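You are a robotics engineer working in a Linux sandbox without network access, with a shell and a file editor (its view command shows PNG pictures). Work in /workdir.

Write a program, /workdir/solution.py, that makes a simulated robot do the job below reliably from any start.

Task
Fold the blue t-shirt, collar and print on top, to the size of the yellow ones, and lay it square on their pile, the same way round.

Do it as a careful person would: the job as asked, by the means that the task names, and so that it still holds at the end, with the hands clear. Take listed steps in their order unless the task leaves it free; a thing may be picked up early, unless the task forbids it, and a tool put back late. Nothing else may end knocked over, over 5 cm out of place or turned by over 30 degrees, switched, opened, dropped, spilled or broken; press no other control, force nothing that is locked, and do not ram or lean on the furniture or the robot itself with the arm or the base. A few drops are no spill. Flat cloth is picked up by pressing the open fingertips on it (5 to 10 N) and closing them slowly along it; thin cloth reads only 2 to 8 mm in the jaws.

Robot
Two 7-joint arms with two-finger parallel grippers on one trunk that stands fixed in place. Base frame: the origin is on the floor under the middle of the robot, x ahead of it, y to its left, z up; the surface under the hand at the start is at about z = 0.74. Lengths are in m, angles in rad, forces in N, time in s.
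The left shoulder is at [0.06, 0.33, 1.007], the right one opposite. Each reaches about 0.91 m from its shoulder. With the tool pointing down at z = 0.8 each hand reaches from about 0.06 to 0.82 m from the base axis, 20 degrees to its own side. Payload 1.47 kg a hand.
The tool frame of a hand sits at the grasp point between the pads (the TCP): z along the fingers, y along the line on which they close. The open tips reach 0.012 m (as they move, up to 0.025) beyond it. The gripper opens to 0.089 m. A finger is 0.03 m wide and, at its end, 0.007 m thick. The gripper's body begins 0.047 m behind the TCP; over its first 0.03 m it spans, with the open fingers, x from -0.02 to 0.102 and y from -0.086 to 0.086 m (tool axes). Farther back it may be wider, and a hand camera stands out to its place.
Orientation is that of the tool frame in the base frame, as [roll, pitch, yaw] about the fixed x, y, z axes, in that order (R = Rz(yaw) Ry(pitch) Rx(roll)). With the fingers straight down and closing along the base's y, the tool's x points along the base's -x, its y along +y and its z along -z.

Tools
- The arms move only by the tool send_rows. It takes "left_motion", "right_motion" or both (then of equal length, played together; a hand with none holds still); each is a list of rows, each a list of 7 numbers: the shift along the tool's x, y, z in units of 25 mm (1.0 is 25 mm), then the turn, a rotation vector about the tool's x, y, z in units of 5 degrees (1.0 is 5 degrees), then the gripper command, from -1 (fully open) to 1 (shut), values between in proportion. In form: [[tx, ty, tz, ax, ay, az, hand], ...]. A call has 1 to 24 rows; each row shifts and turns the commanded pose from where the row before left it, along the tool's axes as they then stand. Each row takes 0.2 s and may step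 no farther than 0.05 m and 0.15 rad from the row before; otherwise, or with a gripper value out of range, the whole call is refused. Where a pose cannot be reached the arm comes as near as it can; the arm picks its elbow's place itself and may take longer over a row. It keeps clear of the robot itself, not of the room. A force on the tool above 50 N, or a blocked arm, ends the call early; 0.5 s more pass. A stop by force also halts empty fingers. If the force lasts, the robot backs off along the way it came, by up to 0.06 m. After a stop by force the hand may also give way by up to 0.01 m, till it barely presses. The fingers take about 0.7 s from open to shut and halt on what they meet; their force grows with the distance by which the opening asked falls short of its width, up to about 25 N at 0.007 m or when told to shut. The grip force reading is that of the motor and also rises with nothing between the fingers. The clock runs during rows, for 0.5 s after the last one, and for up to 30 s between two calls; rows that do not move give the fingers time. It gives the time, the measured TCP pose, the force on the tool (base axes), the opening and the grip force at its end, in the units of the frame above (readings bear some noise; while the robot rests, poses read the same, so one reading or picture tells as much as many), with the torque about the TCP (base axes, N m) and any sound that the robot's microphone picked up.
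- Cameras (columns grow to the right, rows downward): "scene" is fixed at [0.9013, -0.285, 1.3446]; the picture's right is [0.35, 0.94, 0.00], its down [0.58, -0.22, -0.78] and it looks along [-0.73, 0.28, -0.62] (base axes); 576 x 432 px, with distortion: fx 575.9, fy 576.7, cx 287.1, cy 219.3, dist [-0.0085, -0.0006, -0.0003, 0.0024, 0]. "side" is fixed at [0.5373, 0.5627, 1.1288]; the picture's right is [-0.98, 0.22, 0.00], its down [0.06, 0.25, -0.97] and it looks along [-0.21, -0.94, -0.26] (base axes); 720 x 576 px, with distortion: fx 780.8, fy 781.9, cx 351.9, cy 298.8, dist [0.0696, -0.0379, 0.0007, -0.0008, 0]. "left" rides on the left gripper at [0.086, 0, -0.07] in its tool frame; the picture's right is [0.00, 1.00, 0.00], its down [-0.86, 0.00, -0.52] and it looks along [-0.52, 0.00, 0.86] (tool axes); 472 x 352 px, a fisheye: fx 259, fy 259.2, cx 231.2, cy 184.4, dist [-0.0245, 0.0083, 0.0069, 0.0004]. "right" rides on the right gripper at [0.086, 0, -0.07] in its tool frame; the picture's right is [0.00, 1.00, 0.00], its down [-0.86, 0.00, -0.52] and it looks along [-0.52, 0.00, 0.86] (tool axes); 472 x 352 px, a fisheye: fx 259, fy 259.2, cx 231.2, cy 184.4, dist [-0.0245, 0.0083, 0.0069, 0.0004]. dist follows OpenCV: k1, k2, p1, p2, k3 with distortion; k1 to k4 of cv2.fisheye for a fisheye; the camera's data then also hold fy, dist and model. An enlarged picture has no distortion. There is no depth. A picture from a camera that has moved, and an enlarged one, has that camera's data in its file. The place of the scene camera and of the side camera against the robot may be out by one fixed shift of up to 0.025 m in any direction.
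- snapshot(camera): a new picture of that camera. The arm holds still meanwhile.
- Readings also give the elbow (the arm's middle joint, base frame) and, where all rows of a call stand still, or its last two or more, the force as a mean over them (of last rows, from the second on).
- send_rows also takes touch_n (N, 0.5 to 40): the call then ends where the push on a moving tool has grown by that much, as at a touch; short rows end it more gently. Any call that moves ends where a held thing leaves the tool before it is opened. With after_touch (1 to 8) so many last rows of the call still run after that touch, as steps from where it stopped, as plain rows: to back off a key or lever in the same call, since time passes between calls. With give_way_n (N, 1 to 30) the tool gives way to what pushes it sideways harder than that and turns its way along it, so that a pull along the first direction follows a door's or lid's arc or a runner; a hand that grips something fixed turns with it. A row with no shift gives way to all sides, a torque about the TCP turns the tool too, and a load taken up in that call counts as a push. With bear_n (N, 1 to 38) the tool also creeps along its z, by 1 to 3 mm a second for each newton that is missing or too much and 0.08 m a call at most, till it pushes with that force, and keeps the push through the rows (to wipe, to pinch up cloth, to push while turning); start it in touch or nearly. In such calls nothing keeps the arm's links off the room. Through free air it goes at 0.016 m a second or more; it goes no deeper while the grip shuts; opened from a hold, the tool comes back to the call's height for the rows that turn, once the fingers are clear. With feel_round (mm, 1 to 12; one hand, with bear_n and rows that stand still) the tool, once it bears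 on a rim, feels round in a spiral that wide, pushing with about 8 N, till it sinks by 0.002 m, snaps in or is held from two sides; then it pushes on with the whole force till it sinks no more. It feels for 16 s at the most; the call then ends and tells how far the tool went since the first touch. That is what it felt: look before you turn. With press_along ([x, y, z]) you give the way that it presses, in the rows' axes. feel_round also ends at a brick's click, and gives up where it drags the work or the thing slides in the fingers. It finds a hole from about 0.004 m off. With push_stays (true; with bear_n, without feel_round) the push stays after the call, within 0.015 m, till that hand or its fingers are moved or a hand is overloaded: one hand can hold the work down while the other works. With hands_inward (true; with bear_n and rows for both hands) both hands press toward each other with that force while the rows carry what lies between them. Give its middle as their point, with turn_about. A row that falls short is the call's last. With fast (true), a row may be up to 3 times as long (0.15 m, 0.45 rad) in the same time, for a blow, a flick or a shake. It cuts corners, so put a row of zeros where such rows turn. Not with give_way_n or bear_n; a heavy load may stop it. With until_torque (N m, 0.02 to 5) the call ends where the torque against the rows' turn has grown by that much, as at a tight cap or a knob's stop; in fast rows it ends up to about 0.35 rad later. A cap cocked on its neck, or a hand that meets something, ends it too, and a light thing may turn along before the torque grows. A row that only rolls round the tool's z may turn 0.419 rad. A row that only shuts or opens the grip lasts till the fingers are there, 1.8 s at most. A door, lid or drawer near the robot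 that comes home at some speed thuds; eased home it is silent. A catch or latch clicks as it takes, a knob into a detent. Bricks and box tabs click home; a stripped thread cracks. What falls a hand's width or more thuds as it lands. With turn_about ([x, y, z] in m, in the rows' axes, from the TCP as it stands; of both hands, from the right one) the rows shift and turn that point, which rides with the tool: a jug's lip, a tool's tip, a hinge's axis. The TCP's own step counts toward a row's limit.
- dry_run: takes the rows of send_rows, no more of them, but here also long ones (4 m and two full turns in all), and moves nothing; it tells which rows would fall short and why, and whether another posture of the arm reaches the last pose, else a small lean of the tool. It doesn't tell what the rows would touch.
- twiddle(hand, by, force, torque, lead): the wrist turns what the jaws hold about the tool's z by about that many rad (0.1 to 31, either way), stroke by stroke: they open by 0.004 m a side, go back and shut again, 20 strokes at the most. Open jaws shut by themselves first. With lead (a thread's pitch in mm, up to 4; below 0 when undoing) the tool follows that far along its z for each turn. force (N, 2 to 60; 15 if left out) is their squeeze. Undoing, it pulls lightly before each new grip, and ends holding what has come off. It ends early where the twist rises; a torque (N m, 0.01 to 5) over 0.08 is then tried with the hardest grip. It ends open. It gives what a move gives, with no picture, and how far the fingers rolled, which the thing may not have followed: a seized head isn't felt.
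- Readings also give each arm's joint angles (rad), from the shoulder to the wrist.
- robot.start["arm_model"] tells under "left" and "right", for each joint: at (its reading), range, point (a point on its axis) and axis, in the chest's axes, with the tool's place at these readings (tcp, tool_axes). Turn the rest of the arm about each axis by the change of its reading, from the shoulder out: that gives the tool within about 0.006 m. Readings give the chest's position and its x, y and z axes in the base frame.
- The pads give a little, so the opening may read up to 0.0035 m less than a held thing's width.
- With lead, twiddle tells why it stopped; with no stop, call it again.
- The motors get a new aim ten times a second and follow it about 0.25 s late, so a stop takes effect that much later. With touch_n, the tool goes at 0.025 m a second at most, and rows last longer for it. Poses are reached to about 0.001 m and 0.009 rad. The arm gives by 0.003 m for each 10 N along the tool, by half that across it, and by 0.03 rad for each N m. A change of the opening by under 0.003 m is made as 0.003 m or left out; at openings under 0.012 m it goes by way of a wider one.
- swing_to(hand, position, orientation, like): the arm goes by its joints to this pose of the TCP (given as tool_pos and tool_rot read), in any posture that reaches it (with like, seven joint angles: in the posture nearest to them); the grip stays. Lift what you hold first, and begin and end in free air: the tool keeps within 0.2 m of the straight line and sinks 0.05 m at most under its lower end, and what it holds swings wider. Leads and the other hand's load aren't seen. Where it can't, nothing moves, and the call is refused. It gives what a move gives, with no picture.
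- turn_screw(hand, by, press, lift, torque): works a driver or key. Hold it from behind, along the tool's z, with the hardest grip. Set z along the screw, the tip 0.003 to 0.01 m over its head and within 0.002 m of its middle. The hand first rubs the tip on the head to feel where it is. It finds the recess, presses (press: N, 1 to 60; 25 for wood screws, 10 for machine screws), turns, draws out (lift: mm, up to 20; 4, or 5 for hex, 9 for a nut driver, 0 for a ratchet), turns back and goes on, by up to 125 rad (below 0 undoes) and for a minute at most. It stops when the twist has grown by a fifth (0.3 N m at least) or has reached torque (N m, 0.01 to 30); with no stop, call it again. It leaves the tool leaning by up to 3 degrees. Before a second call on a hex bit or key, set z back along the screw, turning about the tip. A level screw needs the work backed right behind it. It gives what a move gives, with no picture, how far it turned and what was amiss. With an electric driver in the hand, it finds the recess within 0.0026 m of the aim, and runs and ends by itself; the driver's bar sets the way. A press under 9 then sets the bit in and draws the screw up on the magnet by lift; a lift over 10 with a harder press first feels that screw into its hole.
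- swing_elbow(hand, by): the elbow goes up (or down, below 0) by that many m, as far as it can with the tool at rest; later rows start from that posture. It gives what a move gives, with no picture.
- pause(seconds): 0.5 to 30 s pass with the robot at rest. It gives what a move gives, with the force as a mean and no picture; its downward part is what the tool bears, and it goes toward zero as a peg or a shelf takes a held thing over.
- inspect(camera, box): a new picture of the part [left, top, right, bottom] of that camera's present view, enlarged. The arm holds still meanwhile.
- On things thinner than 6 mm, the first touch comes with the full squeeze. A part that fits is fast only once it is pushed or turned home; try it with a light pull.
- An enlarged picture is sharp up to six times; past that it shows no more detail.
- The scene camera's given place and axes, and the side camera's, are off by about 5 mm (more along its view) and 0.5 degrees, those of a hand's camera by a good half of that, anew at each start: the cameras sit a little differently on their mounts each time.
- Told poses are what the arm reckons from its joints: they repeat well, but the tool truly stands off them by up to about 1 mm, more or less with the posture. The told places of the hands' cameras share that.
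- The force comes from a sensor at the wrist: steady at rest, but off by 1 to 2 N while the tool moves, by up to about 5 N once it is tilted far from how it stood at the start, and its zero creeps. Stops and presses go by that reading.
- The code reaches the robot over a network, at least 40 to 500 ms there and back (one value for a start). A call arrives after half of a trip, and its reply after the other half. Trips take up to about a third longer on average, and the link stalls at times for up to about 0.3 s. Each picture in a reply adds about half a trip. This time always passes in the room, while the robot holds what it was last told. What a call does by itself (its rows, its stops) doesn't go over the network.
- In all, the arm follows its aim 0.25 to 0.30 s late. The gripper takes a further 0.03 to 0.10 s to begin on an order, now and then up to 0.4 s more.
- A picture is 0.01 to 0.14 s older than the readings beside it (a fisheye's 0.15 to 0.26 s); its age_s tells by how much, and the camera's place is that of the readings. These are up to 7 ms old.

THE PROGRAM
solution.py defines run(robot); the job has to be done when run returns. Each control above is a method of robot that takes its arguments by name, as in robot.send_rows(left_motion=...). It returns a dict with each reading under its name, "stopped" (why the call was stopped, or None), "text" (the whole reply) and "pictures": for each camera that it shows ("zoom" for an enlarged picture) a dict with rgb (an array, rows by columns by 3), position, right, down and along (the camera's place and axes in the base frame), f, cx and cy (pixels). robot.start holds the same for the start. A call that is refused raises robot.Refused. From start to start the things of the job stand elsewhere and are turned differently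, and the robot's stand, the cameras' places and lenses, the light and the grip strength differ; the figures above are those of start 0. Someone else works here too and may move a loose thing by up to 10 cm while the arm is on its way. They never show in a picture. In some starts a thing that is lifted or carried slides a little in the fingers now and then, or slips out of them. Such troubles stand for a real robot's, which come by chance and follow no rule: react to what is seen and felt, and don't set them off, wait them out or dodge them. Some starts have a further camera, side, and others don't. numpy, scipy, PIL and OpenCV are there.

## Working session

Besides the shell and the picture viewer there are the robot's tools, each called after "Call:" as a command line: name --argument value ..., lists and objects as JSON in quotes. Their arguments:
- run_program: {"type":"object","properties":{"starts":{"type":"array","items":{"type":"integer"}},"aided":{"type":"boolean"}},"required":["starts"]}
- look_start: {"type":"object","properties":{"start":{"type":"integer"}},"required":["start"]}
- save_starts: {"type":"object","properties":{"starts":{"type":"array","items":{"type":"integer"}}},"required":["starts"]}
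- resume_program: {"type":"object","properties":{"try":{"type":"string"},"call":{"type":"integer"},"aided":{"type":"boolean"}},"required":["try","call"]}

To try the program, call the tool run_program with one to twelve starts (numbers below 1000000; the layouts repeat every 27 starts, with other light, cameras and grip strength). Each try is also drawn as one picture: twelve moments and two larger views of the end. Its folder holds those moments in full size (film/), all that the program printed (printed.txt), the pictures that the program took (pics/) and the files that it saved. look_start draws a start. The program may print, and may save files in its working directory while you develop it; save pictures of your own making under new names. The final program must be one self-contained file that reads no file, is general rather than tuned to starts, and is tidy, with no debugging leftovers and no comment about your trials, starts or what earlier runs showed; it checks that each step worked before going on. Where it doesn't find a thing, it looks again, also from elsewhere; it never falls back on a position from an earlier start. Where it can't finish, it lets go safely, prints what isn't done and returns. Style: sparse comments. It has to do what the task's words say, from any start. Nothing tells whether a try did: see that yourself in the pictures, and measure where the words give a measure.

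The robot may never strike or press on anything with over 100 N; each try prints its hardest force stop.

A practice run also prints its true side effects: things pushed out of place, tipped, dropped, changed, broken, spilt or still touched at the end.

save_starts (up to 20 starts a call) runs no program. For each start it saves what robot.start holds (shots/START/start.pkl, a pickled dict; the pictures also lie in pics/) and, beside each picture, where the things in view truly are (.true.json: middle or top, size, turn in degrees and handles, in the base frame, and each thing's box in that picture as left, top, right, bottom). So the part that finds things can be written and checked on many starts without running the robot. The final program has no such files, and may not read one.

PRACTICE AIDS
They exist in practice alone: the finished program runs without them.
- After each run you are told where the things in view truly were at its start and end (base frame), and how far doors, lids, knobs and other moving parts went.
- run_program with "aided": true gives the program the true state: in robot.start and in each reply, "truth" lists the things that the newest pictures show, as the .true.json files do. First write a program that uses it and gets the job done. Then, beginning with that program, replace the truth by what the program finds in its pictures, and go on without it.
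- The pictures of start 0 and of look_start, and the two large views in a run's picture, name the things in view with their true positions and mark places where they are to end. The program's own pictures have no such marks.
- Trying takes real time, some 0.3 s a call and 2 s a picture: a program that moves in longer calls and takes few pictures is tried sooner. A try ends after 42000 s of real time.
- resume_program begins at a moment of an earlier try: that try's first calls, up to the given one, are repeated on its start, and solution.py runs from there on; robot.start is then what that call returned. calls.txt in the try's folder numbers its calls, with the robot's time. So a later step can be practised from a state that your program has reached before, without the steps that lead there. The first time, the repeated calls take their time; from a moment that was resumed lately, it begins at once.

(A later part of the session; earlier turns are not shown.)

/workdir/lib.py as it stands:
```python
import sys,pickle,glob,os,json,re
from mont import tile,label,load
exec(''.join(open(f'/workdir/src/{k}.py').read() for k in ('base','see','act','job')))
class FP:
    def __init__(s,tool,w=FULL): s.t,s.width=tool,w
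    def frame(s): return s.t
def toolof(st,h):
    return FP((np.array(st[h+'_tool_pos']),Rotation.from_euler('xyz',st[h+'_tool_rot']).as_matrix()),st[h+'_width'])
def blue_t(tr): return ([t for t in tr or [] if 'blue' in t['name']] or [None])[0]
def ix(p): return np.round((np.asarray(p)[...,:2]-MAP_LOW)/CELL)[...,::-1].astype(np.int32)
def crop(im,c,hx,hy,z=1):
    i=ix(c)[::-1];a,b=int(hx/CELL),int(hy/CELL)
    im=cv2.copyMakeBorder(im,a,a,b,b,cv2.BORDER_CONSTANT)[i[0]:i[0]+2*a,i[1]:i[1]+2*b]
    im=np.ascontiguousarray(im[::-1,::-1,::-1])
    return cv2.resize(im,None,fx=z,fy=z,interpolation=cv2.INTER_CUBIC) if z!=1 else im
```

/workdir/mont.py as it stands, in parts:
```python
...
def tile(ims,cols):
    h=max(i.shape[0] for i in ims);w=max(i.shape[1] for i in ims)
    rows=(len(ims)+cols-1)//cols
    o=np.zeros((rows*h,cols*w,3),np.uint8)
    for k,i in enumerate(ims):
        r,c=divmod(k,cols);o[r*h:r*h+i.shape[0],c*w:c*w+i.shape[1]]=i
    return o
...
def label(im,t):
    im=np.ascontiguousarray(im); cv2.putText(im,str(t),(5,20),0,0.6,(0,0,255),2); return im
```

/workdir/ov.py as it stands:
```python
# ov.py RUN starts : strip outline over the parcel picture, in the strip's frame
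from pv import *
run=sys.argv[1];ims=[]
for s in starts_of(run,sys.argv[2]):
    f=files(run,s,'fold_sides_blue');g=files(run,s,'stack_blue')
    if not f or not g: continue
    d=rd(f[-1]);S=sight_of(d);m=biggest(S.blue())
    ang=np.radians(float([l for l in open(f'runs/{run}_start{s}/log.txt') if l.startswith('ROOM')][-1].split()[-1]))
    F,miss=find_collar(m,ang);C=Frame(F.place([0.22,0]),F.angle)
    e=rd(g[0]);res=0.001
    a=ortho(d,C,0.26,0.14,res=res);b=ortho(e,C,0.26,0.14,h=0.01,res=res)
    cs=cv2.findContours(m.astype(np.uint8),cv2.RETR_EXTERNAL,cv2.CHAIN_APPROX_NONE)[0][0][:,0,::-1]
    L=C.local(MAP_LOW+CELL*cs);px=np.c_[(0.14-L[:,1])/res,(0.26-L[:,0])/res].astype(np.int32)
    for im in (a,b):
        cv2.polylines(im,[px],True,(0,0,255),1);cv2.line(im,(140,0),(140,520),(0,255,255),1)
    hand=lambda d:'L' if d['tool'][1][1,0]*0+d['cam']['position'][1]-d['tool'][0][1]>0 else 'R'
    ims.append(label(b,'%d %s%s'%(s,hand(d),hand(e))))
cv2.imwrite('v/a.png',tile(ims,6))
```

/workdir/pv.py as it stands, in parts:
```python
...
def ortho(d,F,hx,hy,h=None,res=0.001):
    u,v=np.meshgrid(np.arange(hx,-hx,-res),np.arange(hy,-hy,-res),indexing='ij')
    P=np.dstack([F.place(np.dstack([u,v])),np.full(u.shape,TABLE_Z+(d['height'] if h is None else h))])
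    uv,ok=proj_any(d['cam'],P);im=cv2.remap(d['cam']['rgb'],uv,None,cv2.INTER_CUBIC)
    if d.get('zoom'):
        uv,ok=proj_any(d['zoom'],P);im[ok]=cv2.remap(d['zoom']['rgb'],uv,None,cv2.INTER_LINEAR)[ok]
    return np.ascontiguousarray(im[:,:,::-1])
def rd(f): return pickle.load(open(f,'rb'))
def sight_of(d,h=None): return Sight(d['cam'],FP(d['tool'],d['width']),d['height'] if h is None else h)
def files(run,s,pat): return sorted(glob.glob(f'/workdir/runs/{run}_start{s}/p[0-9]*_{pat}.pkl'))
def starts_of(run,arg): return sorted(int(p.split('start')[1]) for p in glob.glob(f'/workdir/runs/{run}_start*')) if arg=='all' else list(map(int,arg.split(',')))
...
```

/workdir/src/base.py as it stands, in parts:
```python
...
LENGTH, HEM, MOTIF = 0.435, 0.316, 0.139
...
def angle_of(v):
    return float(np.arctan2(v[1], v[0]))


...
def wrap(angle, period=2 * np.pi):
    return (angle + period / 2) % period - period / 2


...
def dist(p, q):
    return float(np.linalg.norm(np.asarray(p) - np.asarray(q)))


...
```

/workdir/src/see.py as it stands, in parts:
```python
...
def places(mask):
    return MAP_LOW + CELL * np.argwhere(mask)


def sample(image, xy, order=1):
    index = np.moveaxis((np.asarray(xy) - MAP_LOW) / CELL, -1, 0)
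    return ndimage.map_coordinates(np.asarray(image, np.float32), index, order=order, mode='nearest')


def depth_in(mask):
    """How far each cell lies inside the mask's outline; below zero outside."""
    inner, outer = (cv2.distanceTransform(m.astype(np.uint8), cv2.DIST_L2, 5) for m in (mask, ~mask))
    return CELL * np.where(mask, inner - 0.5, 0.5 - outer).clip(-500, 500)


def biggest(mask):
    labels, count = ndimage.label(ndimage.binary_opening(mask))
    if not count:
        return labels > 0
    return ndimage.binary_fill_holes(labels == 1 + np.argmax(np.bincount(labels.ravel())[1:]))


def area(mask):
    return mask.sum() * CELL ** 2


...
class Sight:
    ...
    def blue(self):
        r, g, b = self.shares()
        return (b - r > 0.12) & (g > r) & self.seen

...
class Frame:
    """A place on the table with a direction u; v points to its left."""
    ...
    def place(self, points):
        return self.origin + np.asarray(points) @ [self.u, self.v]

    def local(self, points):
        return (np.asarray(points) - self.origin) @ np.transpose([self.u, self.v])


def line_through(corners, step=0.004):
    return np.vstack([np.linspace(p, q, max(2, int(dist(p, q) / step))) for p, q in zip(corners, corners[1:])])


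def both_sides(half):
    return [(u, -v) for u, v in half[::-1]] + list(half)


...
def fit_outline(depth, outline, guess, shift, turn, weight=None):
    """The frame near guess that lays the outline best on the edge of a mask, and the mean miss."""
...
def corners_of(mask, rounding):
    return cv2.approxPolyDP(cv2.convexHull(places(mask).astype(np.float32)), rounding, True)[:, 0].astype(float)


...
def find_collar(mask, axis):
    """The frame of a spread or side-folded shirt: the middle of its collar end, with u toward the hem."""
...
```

View /workdir/v/a.png

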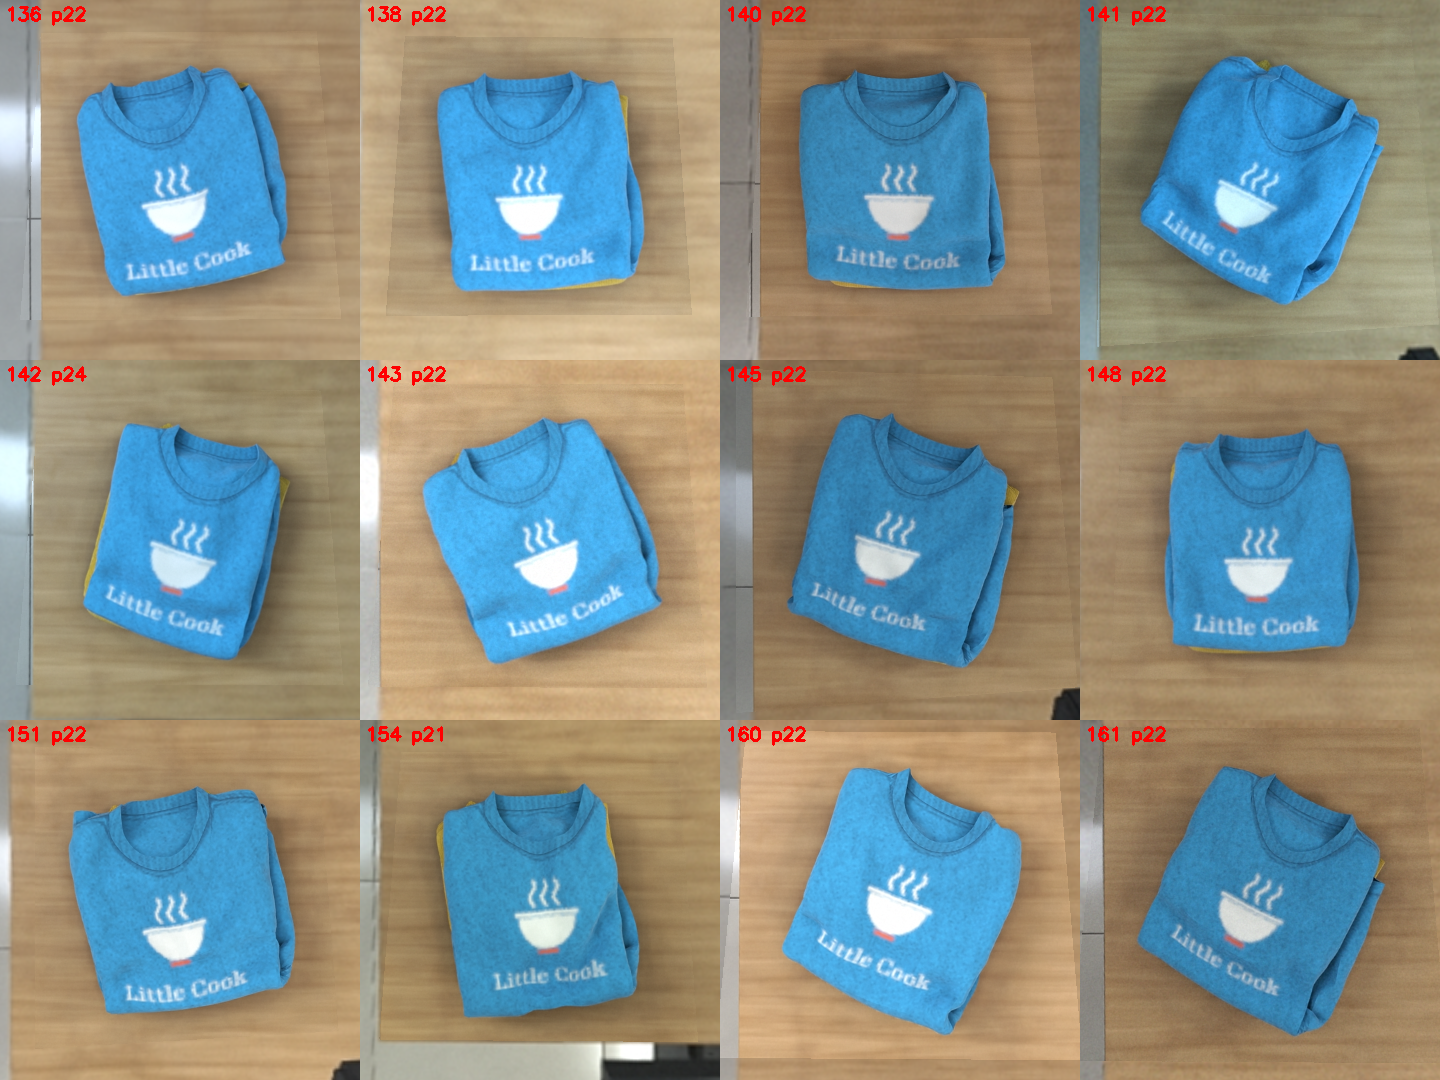

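```bash
cd /workdir && grep -n -B5 -A4 "stopped in row 5" runs/019_start138/log.txt | cut -c1-520; python ov.py 019 all; cp v/a.png v/b.png; python pv.py 019 138,140,141,148,151,161 undo_blue -1 0.3 0.3 3 0.0015
```

```text
73- 79 fold_sides pause[0] t=173.0 real=1 L 0.300 0.471 1.175 w0.0352 F1 q-0.5,-0.6,0.4 | R 0.428 -0.144 1.184 w0.0885 F0 q0.3,-0.4,0.5 
74-FOUND blue 14 [ 0.484 -0.203] {'name': 'blue t-shirt', 'centre': [0.472, -0.208, 0.749], 'corners': [[0.259, -0.177, 0.742], [0.27, -0.282, 0.742], [0.707, -0.252, 0.748], [0.69, -0.113, 0.742]], 'top_z': 0.778, 'own_corners': [[0.668, -0.182, 0.749], [0.668, -0.205, 0.749], [0.38, -0.161, 0.761], [0.387, -0.283, 0.76]], 'lies_open': 0.47, 'neck': [0.271, -0.228, 0.742]}
75- 82 fold_in_half send_[16] t=177.9 real=3 L 0.281 -0.063 0.945 w0.0445 F0 q-0.5,-0.9,1.6 | R 0.288 -0.386 0.945 w0.0452 F0 q-0.1,-0.8,0.8 
76- 83 fold_in_half send_[4] t=179.4 real=1 L 0.283 -0.162 0.850 w0.0445 F0 q-0.8,-1.0,1.6 | R 0.290 -0.285 0.849 w0.0452 F0 q0.1,-0.7,1.0 
77- 86 fold_in_half send_[3] t=181.6 real=9 L 0.283 -0.162 0.778 w0.0445 F1 q-0.9,-1.0,1.6 | R 0.290 -0.285 0.778 w0.0452 F0 q0.2,-0.4,0.8 
78: 87 fold_in_half send_[6] t=183.5 real=32 L 0.284 -0.165 0.769 w0.0227 F2 q-0.9,-1.0,1.5 | R 0.292 -0.282 0.770 w0.0225 F2 q0.2,-0.3,0.8 ['stops so far: 1, the hardest at 50 N', 'stopped in row 5 (right hand): the force on the tool passed its limit at 50 N (the readings are from after the stop); the commanded pose is now the measured one']
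79-PINCH fold_in_half True {'l': ([0.283, -0.167], 255, [0.02, -0.24], 0.0227), 'r': ([0.289, -0.279], -245, [-0.02, 0.24], 0.0225)} gap 0.045
80- 88 fold_in_half send_[19] t=188.2 real=119 L 0.662 -0.132 0.790 w0.0040 F0 q-2.2,-1.4,1.6 | R 0.670 -0.257 0.791 w0.0047 F1 q0.1,0.7,1.0 ['stops so far: 1, the hardest at 50 N']
81- 89 fold_in_half send_[7] t=191.2 real=45 L 0.690 -0.127 0.909 w0.0447 F0 q-2.2,-1.2,1.6 | R 0.700 -0.254 0.909 w0.0447 F0 q0.1,0.7,1.1 ['stops so far: 1, the hardest at 50 N']
82- 90 measure_pile send_[21] t=196.3 real=4 L 0.298 0.673 1.171 w0.0447 F1 q-1.8,-0.2,0.2 | R 0.495 0.122 1.183 w0.0865 F0 q0.8,0.5,0.9 ['stops so far: 1, the hardest at 50 N']
```

View /workdir/v/b.png

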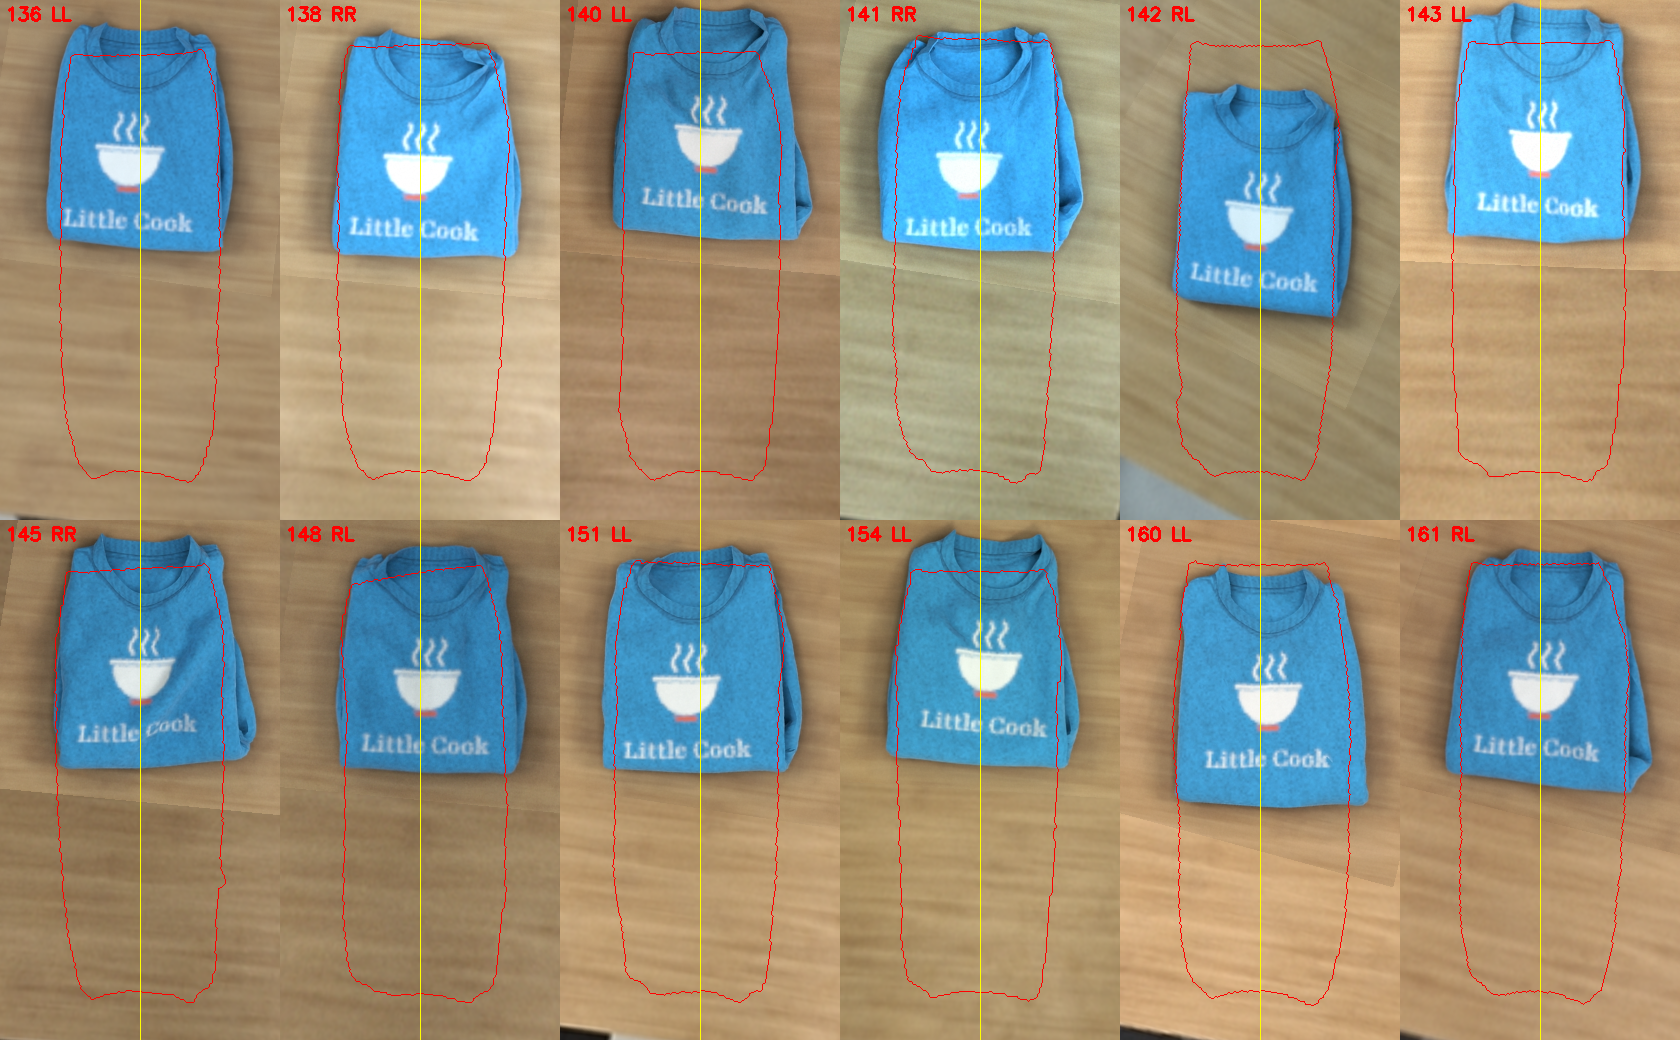

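View /workdir/v/a.png

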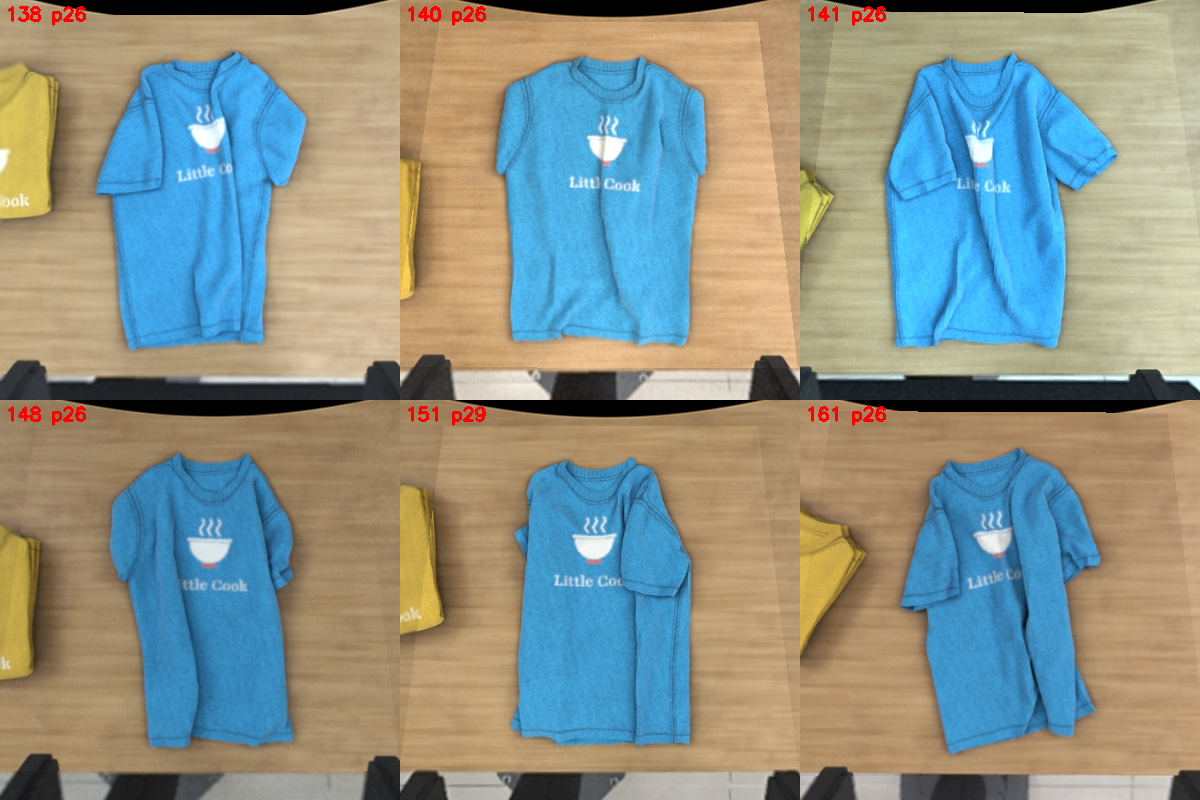

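```bash
cd /workdir && cat > t11.py <<'EOF'
from pv import *
ims=[]
for run,ss in (('019',sys.argv[1]),('017',sys.argv[2])):
  for s in starts_of(run,ss):
    f=files(run,s,'fold_sides_blue');g=files(run,s,'stack_blue')
    d=rd(f[-1]);S=sight_of(d);m=biggest(S.blue())
    ang=np.radians(float([l for l in open(f'runs/{run}_start{s}/log.txt') if l.startswith('ROOM')][-1].split()[-1]))
    F,miss=find_collar(m,ang);e=rd(g[0]);C=Frame(F.place([0.22,0]),F.angle)
    ims+=[label(ortho(d,C,0.25,0.12,res=0.0009),'%d'%s),label(ortho(e,C,0.25,0.12,h=0.01,res=0.0009),'%d'%s)]
cv2.imwrite('v/a.png',tile(ims,6))
for run in ('017','019'):
  R=[]
  for s in starts_of(run,'all'):
    f=files(run,s,'fold_sides_blue');g=files(run,s,'stack_blue')
    d=rd(f[-1]);e=rd(g[0]);a,b=blue_t(d['truth']),blue_t(e['truth'])
    hem=np.array(a['own_corners'])[:2,:2].mean(0);F=Frame(a['neck'][:2],angle_of(hem-a['neck'][:2]))
    P=lambda t:np.ravel(F.local(np.array(t['own_corners']+[t['neck'],t['centre']])[:,:2]))*1000
    R.append(np.r_[P(a),P(b)]);print(run,s,' '.join('%4d'%x for x in P(a)),'|',' '.join('%4d'%x for x in P(b)))
  print('mean   ',' '.join('%4d'%x for x in np.mean(R,0)))
EOF
python t11.py 145,161,141,140 119,112
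```

```text
017 108  393    3  391   -3   93   58   90  -39    0    0  199   15 |  381    4  378   -6  385   65  411  -14  482   20  350   19
017 110  396    9  398   -9   94   61   90  -56    0    0  195    1 |  385   11  385   -6  372   56  387  -42  465  -11  341    1
017 112  398    6  400   -6   97   55   88  -65    0    0  197    0 |  380    9  383   -5  369   53  370   -3  453  -10  332   -1
017 115  410    0  390    0   94   62   97  -53    0    0  199    5 |  341  -11  318  -16  332   74  348  -38  415    7  291    4
017 117  397    1  392   -1   90   64   93  -51    0    0  198    4 |  387    1  378    0  379   60  387  -27  480    5  346    5
017 119  393    8  390   -8   90   48   90  -61    0    0  195   -1 |  380    2  378  -14  383   43  400  -50  474   -7  344   -4
017 120  382   10  380  -10  101   53   90  -55    0    0  194    0 |  371    9  369  -12  373   48  388  -49  468    1  340    0
017 123  394   10  387  -10   93   62   91  -42    0    0  196   11 |  338   -8  325  -24  332   70  365  -28  428   13  298    6
017 125  391   12  397  -12   89   50   86  -61    0    0  197   -3 |  375   10  384  -22  383   46  383  -60  472  -16  341   -7
017 128  397    4  397   -4   85   48   95  -54    0    0  198    4 |  383    0  384   -7  374   47  374  -40  464    5  335    2
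017 129  380    8  399   -8  107   36  110  -63    0    0  198   -6 |  371    9  386   -6  361   20  362  -67  460  -17  335  -15
017 134  399    7  381   -7   98   56   96  -44    0    0  197   10 |  365    5  346  -14  375   77  399  -27  443    3  334   12
mean     394    6  392   -6   94   54   93  -54    0    0  197    3  371    3  368  -11  368   55  381  -37  458    0  332    2
019 136  394    4  392   -4  116   61  112  -63    0    0  199    0 |  385    1  381   -6  330   60  310  -12  443    0  321    5
019 138  399   11  397  -11  114   57  110  -64    0    0  201    2 |  384    8  382  -13  322   56  330  -49  437   -5  316    0
019 140  385   11  378  -11  124   55  115  -53    0    0  198    2 |  378   12  366   -8  336   56  348  -19  460   -4  332    4
019 141  384   10  394  -10  109   65  108  -43    0    0  201    7 |  371   11  377   -8  334   64  319    0  443   11  322   11
019 142  413    0  402    0  122   59  120  -58    0    0  203    8 |  336   -6  325   -2  280   72  312   10  391    0  269    6
019 143  400    8  399   -8  116   63  107  -52    0    0  203    2 |  385    3  381   -8  346   63  369  -35  462   -8  332    2
019 145  399    7  401   -7  120   63  123  -63    0    0  201    4 |  385    6  383  -17  340   49  296   44  458    6  329    2
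019 148  397   11  392  -11  113   47  109  -61    0    0  202    0 |  381    9  377  -12  343   54  348   -1  454   -3  326    0
019 151  390   10  400  -10  112   53  117  -55    0    0  203    5 |  378    7  387   -7  329   59  322   20  446   15  322    9
019 154  395    6  394   -6  116   60  111  -51    0    0  201    6 |  382   12  372    0  342   66  354  -30  461   -9  333    5
019 160  397   11  393  -11  114   46  117  -57    0    0  200    3 |  343    1  334  -36  302   36  319  -10  425    4  295   -3
019 161  390    3  385   -3  121   37  107  -64    0    0  202   -2 |  354  -18  347  -17  327   56  324  -36  444  -14  311   -7
mean     395    8  394   -8  116   55  113  -57    0    0  201    3  372    4  368  -11  328   57  329  -10  444    0  317    3
```

View /workdir/v/a.png

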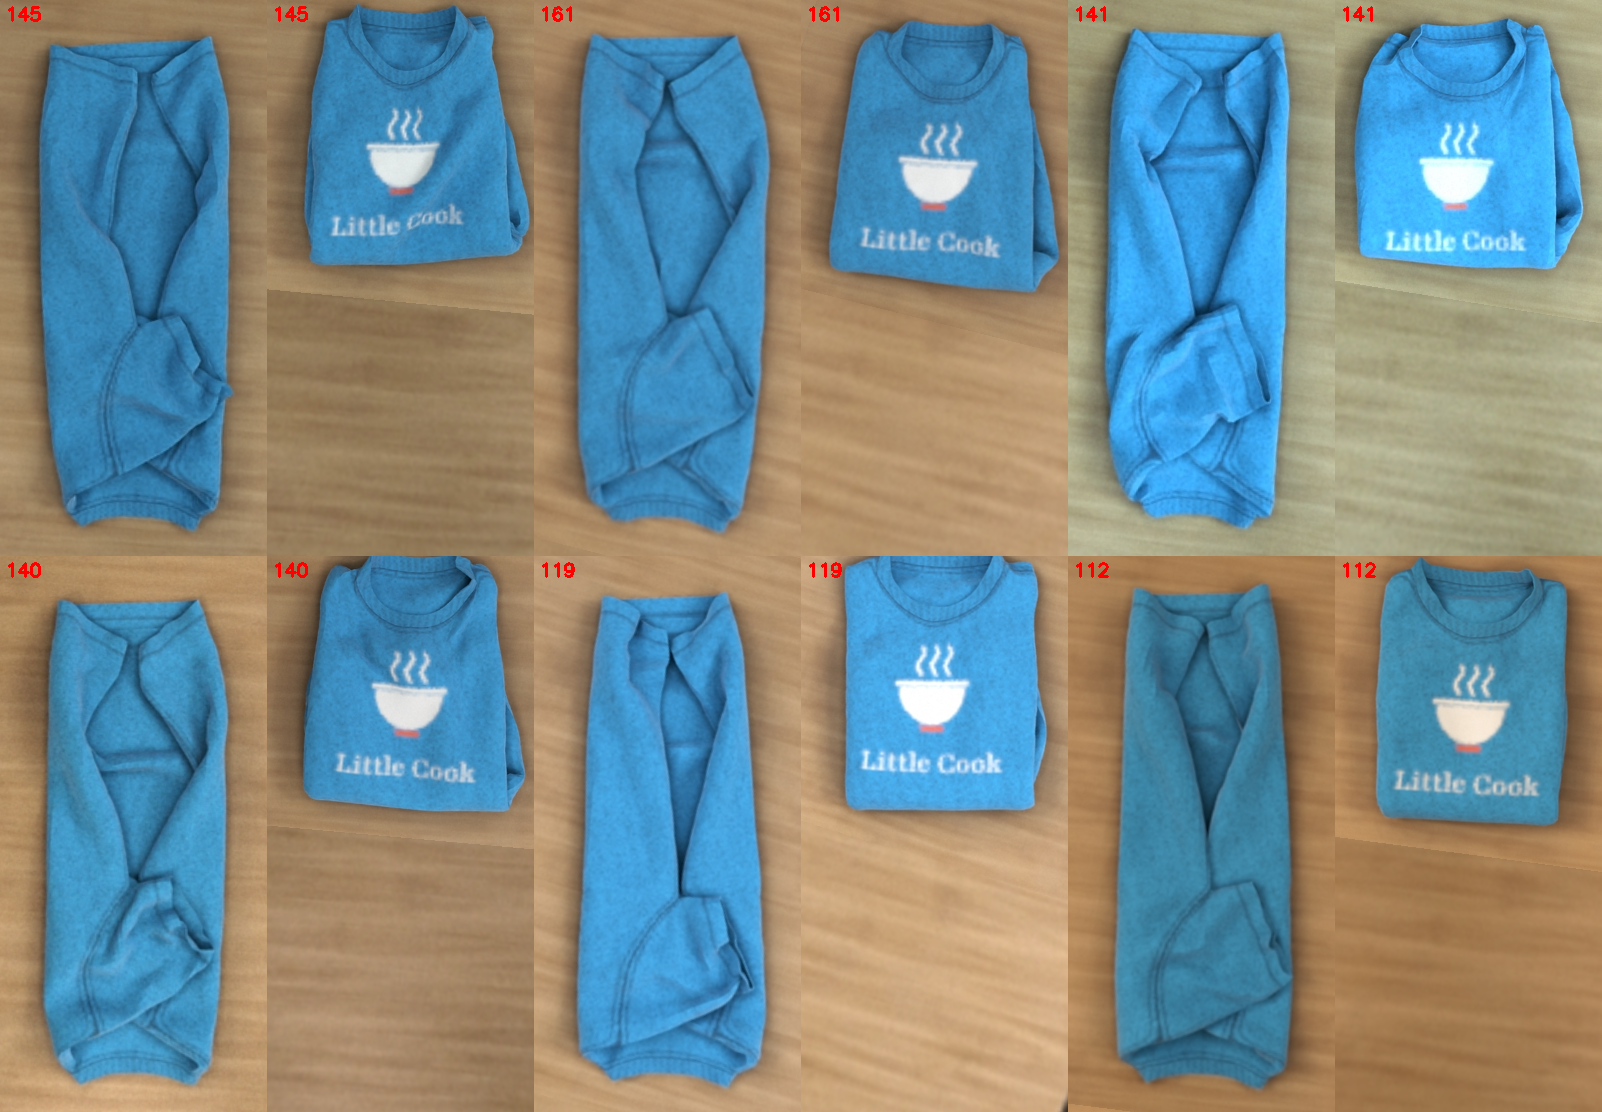

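```bash
cd /workdir && ls runs/019_start138/film; sed -n 84,90p runs/019_start138/calls.txt | cut -c1-400; python - <<'EOF'
from pv import *
ims=[rd(f)['cam']['rgb'][:,:,::-1].copy() for f in files('019',138,'fold_in_half_*')]
fs=sorted(glob.glob('runs/019_start138/film/*'))
ims+=[cv2.resize(cv2.imread(f),(472,352)) for f in fs[6:10]]
cv2.imwrite('v/a.png',tile(ims,3))
EOF
```

```text
00_0s.png
01_21s.png
02_41s.png
03_68s.png
04_91s.png
05_110s.png
06_140s.png
07_167s.png
08_199s.png
09_237s.png
10_274s.png
11_304s.png
84 179.7 s snapshot
85 180.1 s snapshot
86 181.6 s send_rows
87 183.5 s send_rows
88 188.2 s send_rows
89 191.2 s send_rows
90 196.3 s send_rows
```

View /workdir/v/a.png

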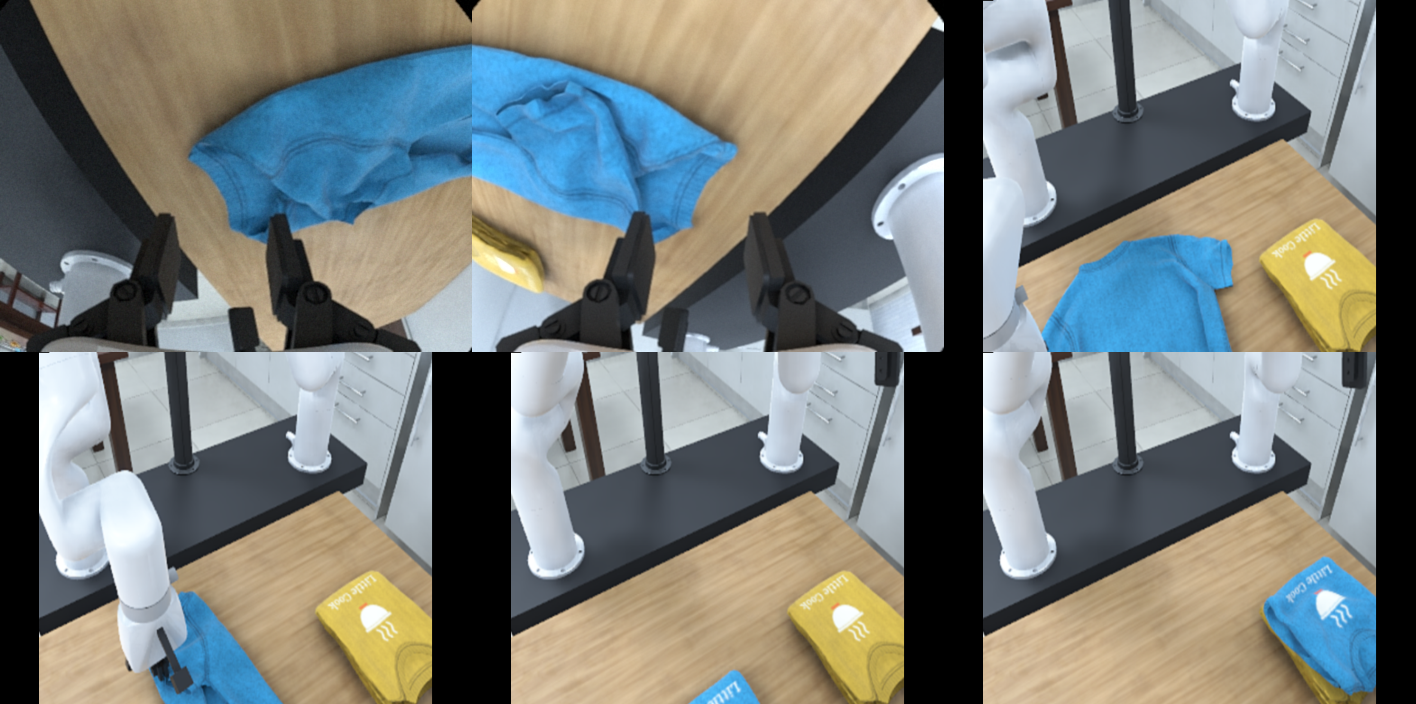

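```bash
cd /workdir && cat > t12.py <<'EOF'
from pv import *
def hem_fit(mask):
    depth, corners = depth_in(mask), corners_of(mask, 0.008)
    outline = line_through(both_sides([(0.0, HEM / 2 - 0.003), (0.12, HEM / 2)]))
    fits = []
    for p in corners:
        for q in corners:
            guess = Frame((p + q) / 2, angle_of(p - q) - np.pi / 2)
            if abs(dist(p, q) - HEM) < 0.04 and sample(depth, guess.place([[0.05, 0]]))[0] > 0:
                fits.append(fit_outline(depth, outline, guess, 0.015, 0.1))
    if not fits: return 'none'
    F,miss=min(fits,key=lambda f:f[1]);d=sample(depth,F.place(outline))
    return 'miss %.4f ang %4.0f worst %.3f %.3f area %.3f'%(miss,np.degrees(wrap(F.angle)),d.min(),d.max(),area(mask))
for run in ('015','017','019'):
  for s in starts_of(run,'all'):
    f=[x for x in files(run,s,'spread_blue')][-1];S=sight_of(rd(f));m=biggest(S.blue())
    log=open(f'runs/{run}_start{s}/log.txt').read().split('\n')
    l=[l for l in log if 'lay_by_hem' in l and 'force on the tool changed' in l];k=[l for l in log if 'lay_by_ends' in l and 'force on the tool changed' in l]
    sp=lambda l:dist(*[np.array(x.split()[:3],float) for x in re.split(r' L | R ',l[0])[1:3]])-0.006 if l else -1
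    ang=np.radians(float([l for l in log if l.startswith('ROOM')][1].split()[-1]))
    o=[]
    for g in files(run,s,'fold_sides_blue'):
        T=sight_of(rd(g));n=biggest(T.blue());F,miss=find_collar(n,ang);o.append('%.4f/%.3f'%(miss,F.local(places(n))[:,0].max()))
    print(run,s,hem_fit(m),'span %.3f cuffs %.3f'%(sp(l),sp(k)),*o)
for s in starts_of('019','all'):
    for f in files('019',s,'undo_blue')[-1:]:
        print('undo',s,hem_fit(biggest(sight_of(rd(f)).blue())))
EOF
python t12.py
```

```text
015 82 miss 0.0018 ang    6 worst -0.005 0.005 area 0.097 span 0.311 cuffs 0.421 0.0012/0.438 0.0014/0.440 0.0013/0.440
015 84 miss 0.0018 ang    4 worst -0.007 0.003 area 0.095 span 0.316 cuffs 0.411 0.0013/0.444 0.0017/0.445 0.0018/0.445
015 85 miss 0.0022 ang    2 worst -0.006 0.004 area 0.096 span 0.298 cuffs 0.426 0.0019/0.437 0.0020/0.437 0.0025/0.437
015 87 miss 0.0017 ang    4 worst -0.007 0.003 area 0.095 span 0.300 cuffs 0.419 0.0018/0.436 0.0022/0.435 0.0024/0.435
015 89 miss 0.0028 ang    1 worst -0.004 0.008 area 0.098 span 0.306 cuffs 0.420 0.0011/0.445 0.0013/0.443 0.0013/0.443
015 91 miss 0.0023 ang    6 worst -0.005 0.004 area 0.098 span 0.320 cuffs 0.423 0.0014/0.442 0.0015/0.439 0.0017/0.441
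015 94 miss 0.0026 ang    5 worst -0.005 0.005 area 0.098 span 0.317 cuffs 0.421 0.0013/0.443 0.0011/0.443 0.0013/0.442
015 97 miss 0.0025 ang    6 worst -0.008 0.005 area 0.096 span 0.315 cuffs 0.411 0.0011/0.441 0.0017/0.442 0.0017/0.442
015 99 miss 0.0022 ang    6 worst -0.007 0.004 area 0.097 span 0.310 cuffs 0.423 0.0014/0.439 0.0018/0.438 0.0019/0.438
015 100 miss 0.0016 ang    2 worst -0.008 0.002 area 0.095 span 0.301 cuffs 0.421 0.0013/0.434 0.0018/0.434 0.0018/0.433
015 105 miss 0.0023 ang    5 worst -0.005 0.005 area 0.097 span 0.299 cuffs 0.427 0.0014/0.437 0.0017/0.434 0.0019/0.435
015 106 miss 0.0024 ang    4 worst -0.004 0.005 area 0.098 span 0.306 cuffs 0.432 0.0013/0.439 0.0018/0.438 0.0020/0.435
017 108 miss 0.0022 ang    6 worst -0.005 0.006 area 0.097 span 0.318 cuffs 0.413 0.0013/0.445 0.0021/0.445 0.0020/0.445
017 110 miss 0.0023 ang    5 worst -0.005 0.004 area 0.098 span 0.316 cuffs 0.426 0.0017/0.444 0.0019/0.446 0.0018/0.443
017 112 miss 0.0021 ang    6 worst -0.005 0.004 area 0.096 span 0.312 cuffs 0.409 0.0013/0.439 0.0013/0.441 0.0015/0.442
017 115 miss 0.0022 ang   12 worst -0.007 0.004 area 0.094 span 0.323 cuffs 0.429 0.0017/0.435 0.0014/0.436 0.0016/0.435 0.0018/0.436
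017 117 miss 0.0027 ang    3 worst -0.011 0.006 area 0.096 span 0.304 cuffs 0.407 0.0013/0.442 0.0014/0.442 0.0014/0.444
017 119 miss 0.0022 ang    3 worst -0.007 0.004 area 0.097 span 0.320 cuffs 0.422 0.0010/0.438 0.0013/0.435 0.0012/0.436
017 120 miss 0.0022 ang    3 worst -0.005 0.005 area 0.098 span 0.316 cuffs 0.426 0.0014/0.442 0.0016/0.440 0.0011/0.438
017 123 miss 0.0015 ang    7 worst -0.006 0.003 area 0.094 span 0.314 cuffs 0.406 0.0011/0.435 0.0015/0.434 0.0014/0.433
017 125 miss 0.0028 ang    4 worst -0.006 0.008 area 0.098 span 0.308 cuffs 0.418 0.0012/0.442 0.0013/0.439 0.0013/0.440
017 128 miss 0.0021 ang   -0 worst -0.005 0.005 area 0.096 span 0.303 cuffs 0.423 0.0012/0.436 0.0012/0.435 0.0012/0.438
017 129 miss 0.0017 ang   -1 worst -0.007 0.003 area 0.095 span 0.315 cuffs 0.422 0.0015/0.435 0.0018/0.435 0.0023/0.440
017 134 miss 0.0020 ang    8 worst -0.006 0.003 area 0.092 span 0.311 cuffs 0.368 0.0013/0.433 0.0017/0.431 0.0017/0.431
019 136 miss 0.0017 ang    3 worst -0.008 0.004 area 0.094 span 0.299 cuffs 0.420 0.0012/0.431 0.0016/0.431 0.0022/0.430
019 138 miss 0.0022 ang    5 worst -0.004 0.004 area 0.096 span 0.312 cuffs 0.427 0.0012/0.440 0.0014/0.438 0.0020/0.437
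019 140 miss 0.0017 ang    5 worst -0.007 0.003 area 0.094 span 0.298 cuffs 0.403 0.0013/0.431 0.0015/0.429 0.0018/0.429
019 141 miss 0.0025 ang    5 worst -0.006 0.005 area 0.097 span 0.310 cuffs 0.426 0.0020/0.443 0.0021/0.442 0.0025/0.444
019 142 miss 0.0018 ang    6 worst -0.005 0.004 area 0.097 span 0.321 cuffs 0.428 0.0017/0.441 0.0016/0.439 0.0022/0.441 0.0024/0.439
019 143 miss 0.0025 ang    6 worst -0.005 0.004 area 0.098 span 0.309 cuffs 0.423 0.0017/0.441 0.0018/0.440 0.0016/0.440
019 145 miss 0.0024 ang    5 worst -0.007 0.004 area 0.096 span 0.304 cuffs 0.421 0.0012/0.435 0.0015/0.436 0.0019/0.436
019 148 miss 0.0022 ang    3 worst -0.006 0.004 area 0.096 span 0.307 cuffs 0.418 0.0020/0.437 0.0022/0.437 0.0024/0.435
019 151 miss 0.0021 ang    4 worst -0.006 0.004 area 0.096 span 0.309 cuffs 0.423 0.0020/0.440 0.0021/0.439 0.0024/0.440
019 154 miss 0.0017 ang    4 worst -0.006 0.004 area 0.094 span 0.312 cuffs 0.419 0.0012/0.432 0.0017/0.431 0.0017/0.431
019 160 miss 0.0021 ang    6 worst -0.009 0.004 area 0.098 span 0.307 cuffs 0.413 0.0015/0.440 0.0017/0.440 0.0020/0.439
019 161 miss 0.0019 ang    4 worst -0.009 0.004 area 0.096 span 0.309 cuffs 0.410 0.0015/0.439 0.0018/0.437 0.0021/0.438
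undo 136 miss 0.0057 ang  -34 worst -0.086 0.093 area 0.046
undo 138 miss 0.0029 ang  -85 worst -0.005 0.096 area 0.100
undo 140 miss 0.0046 ang    4 worst -0.018 0.142 area 0.114
undo 141 miss 0.0045 ang   81 worst -0.025 0.092 area 0.112
undo 143 miss 0.0055 ang -103 worst -0.075 0.075 area 0.049
undo 145 none
undo 148 miss 0.0035 ang   95 worst -0.015 0.115 area 0.095
undo 151 miss 0.0032 ang  -94 worst -0.011 0.096 area 0.099
undo 161 miss 0.0046 ang  101 worst -0.005 0.094 area 0.095
```

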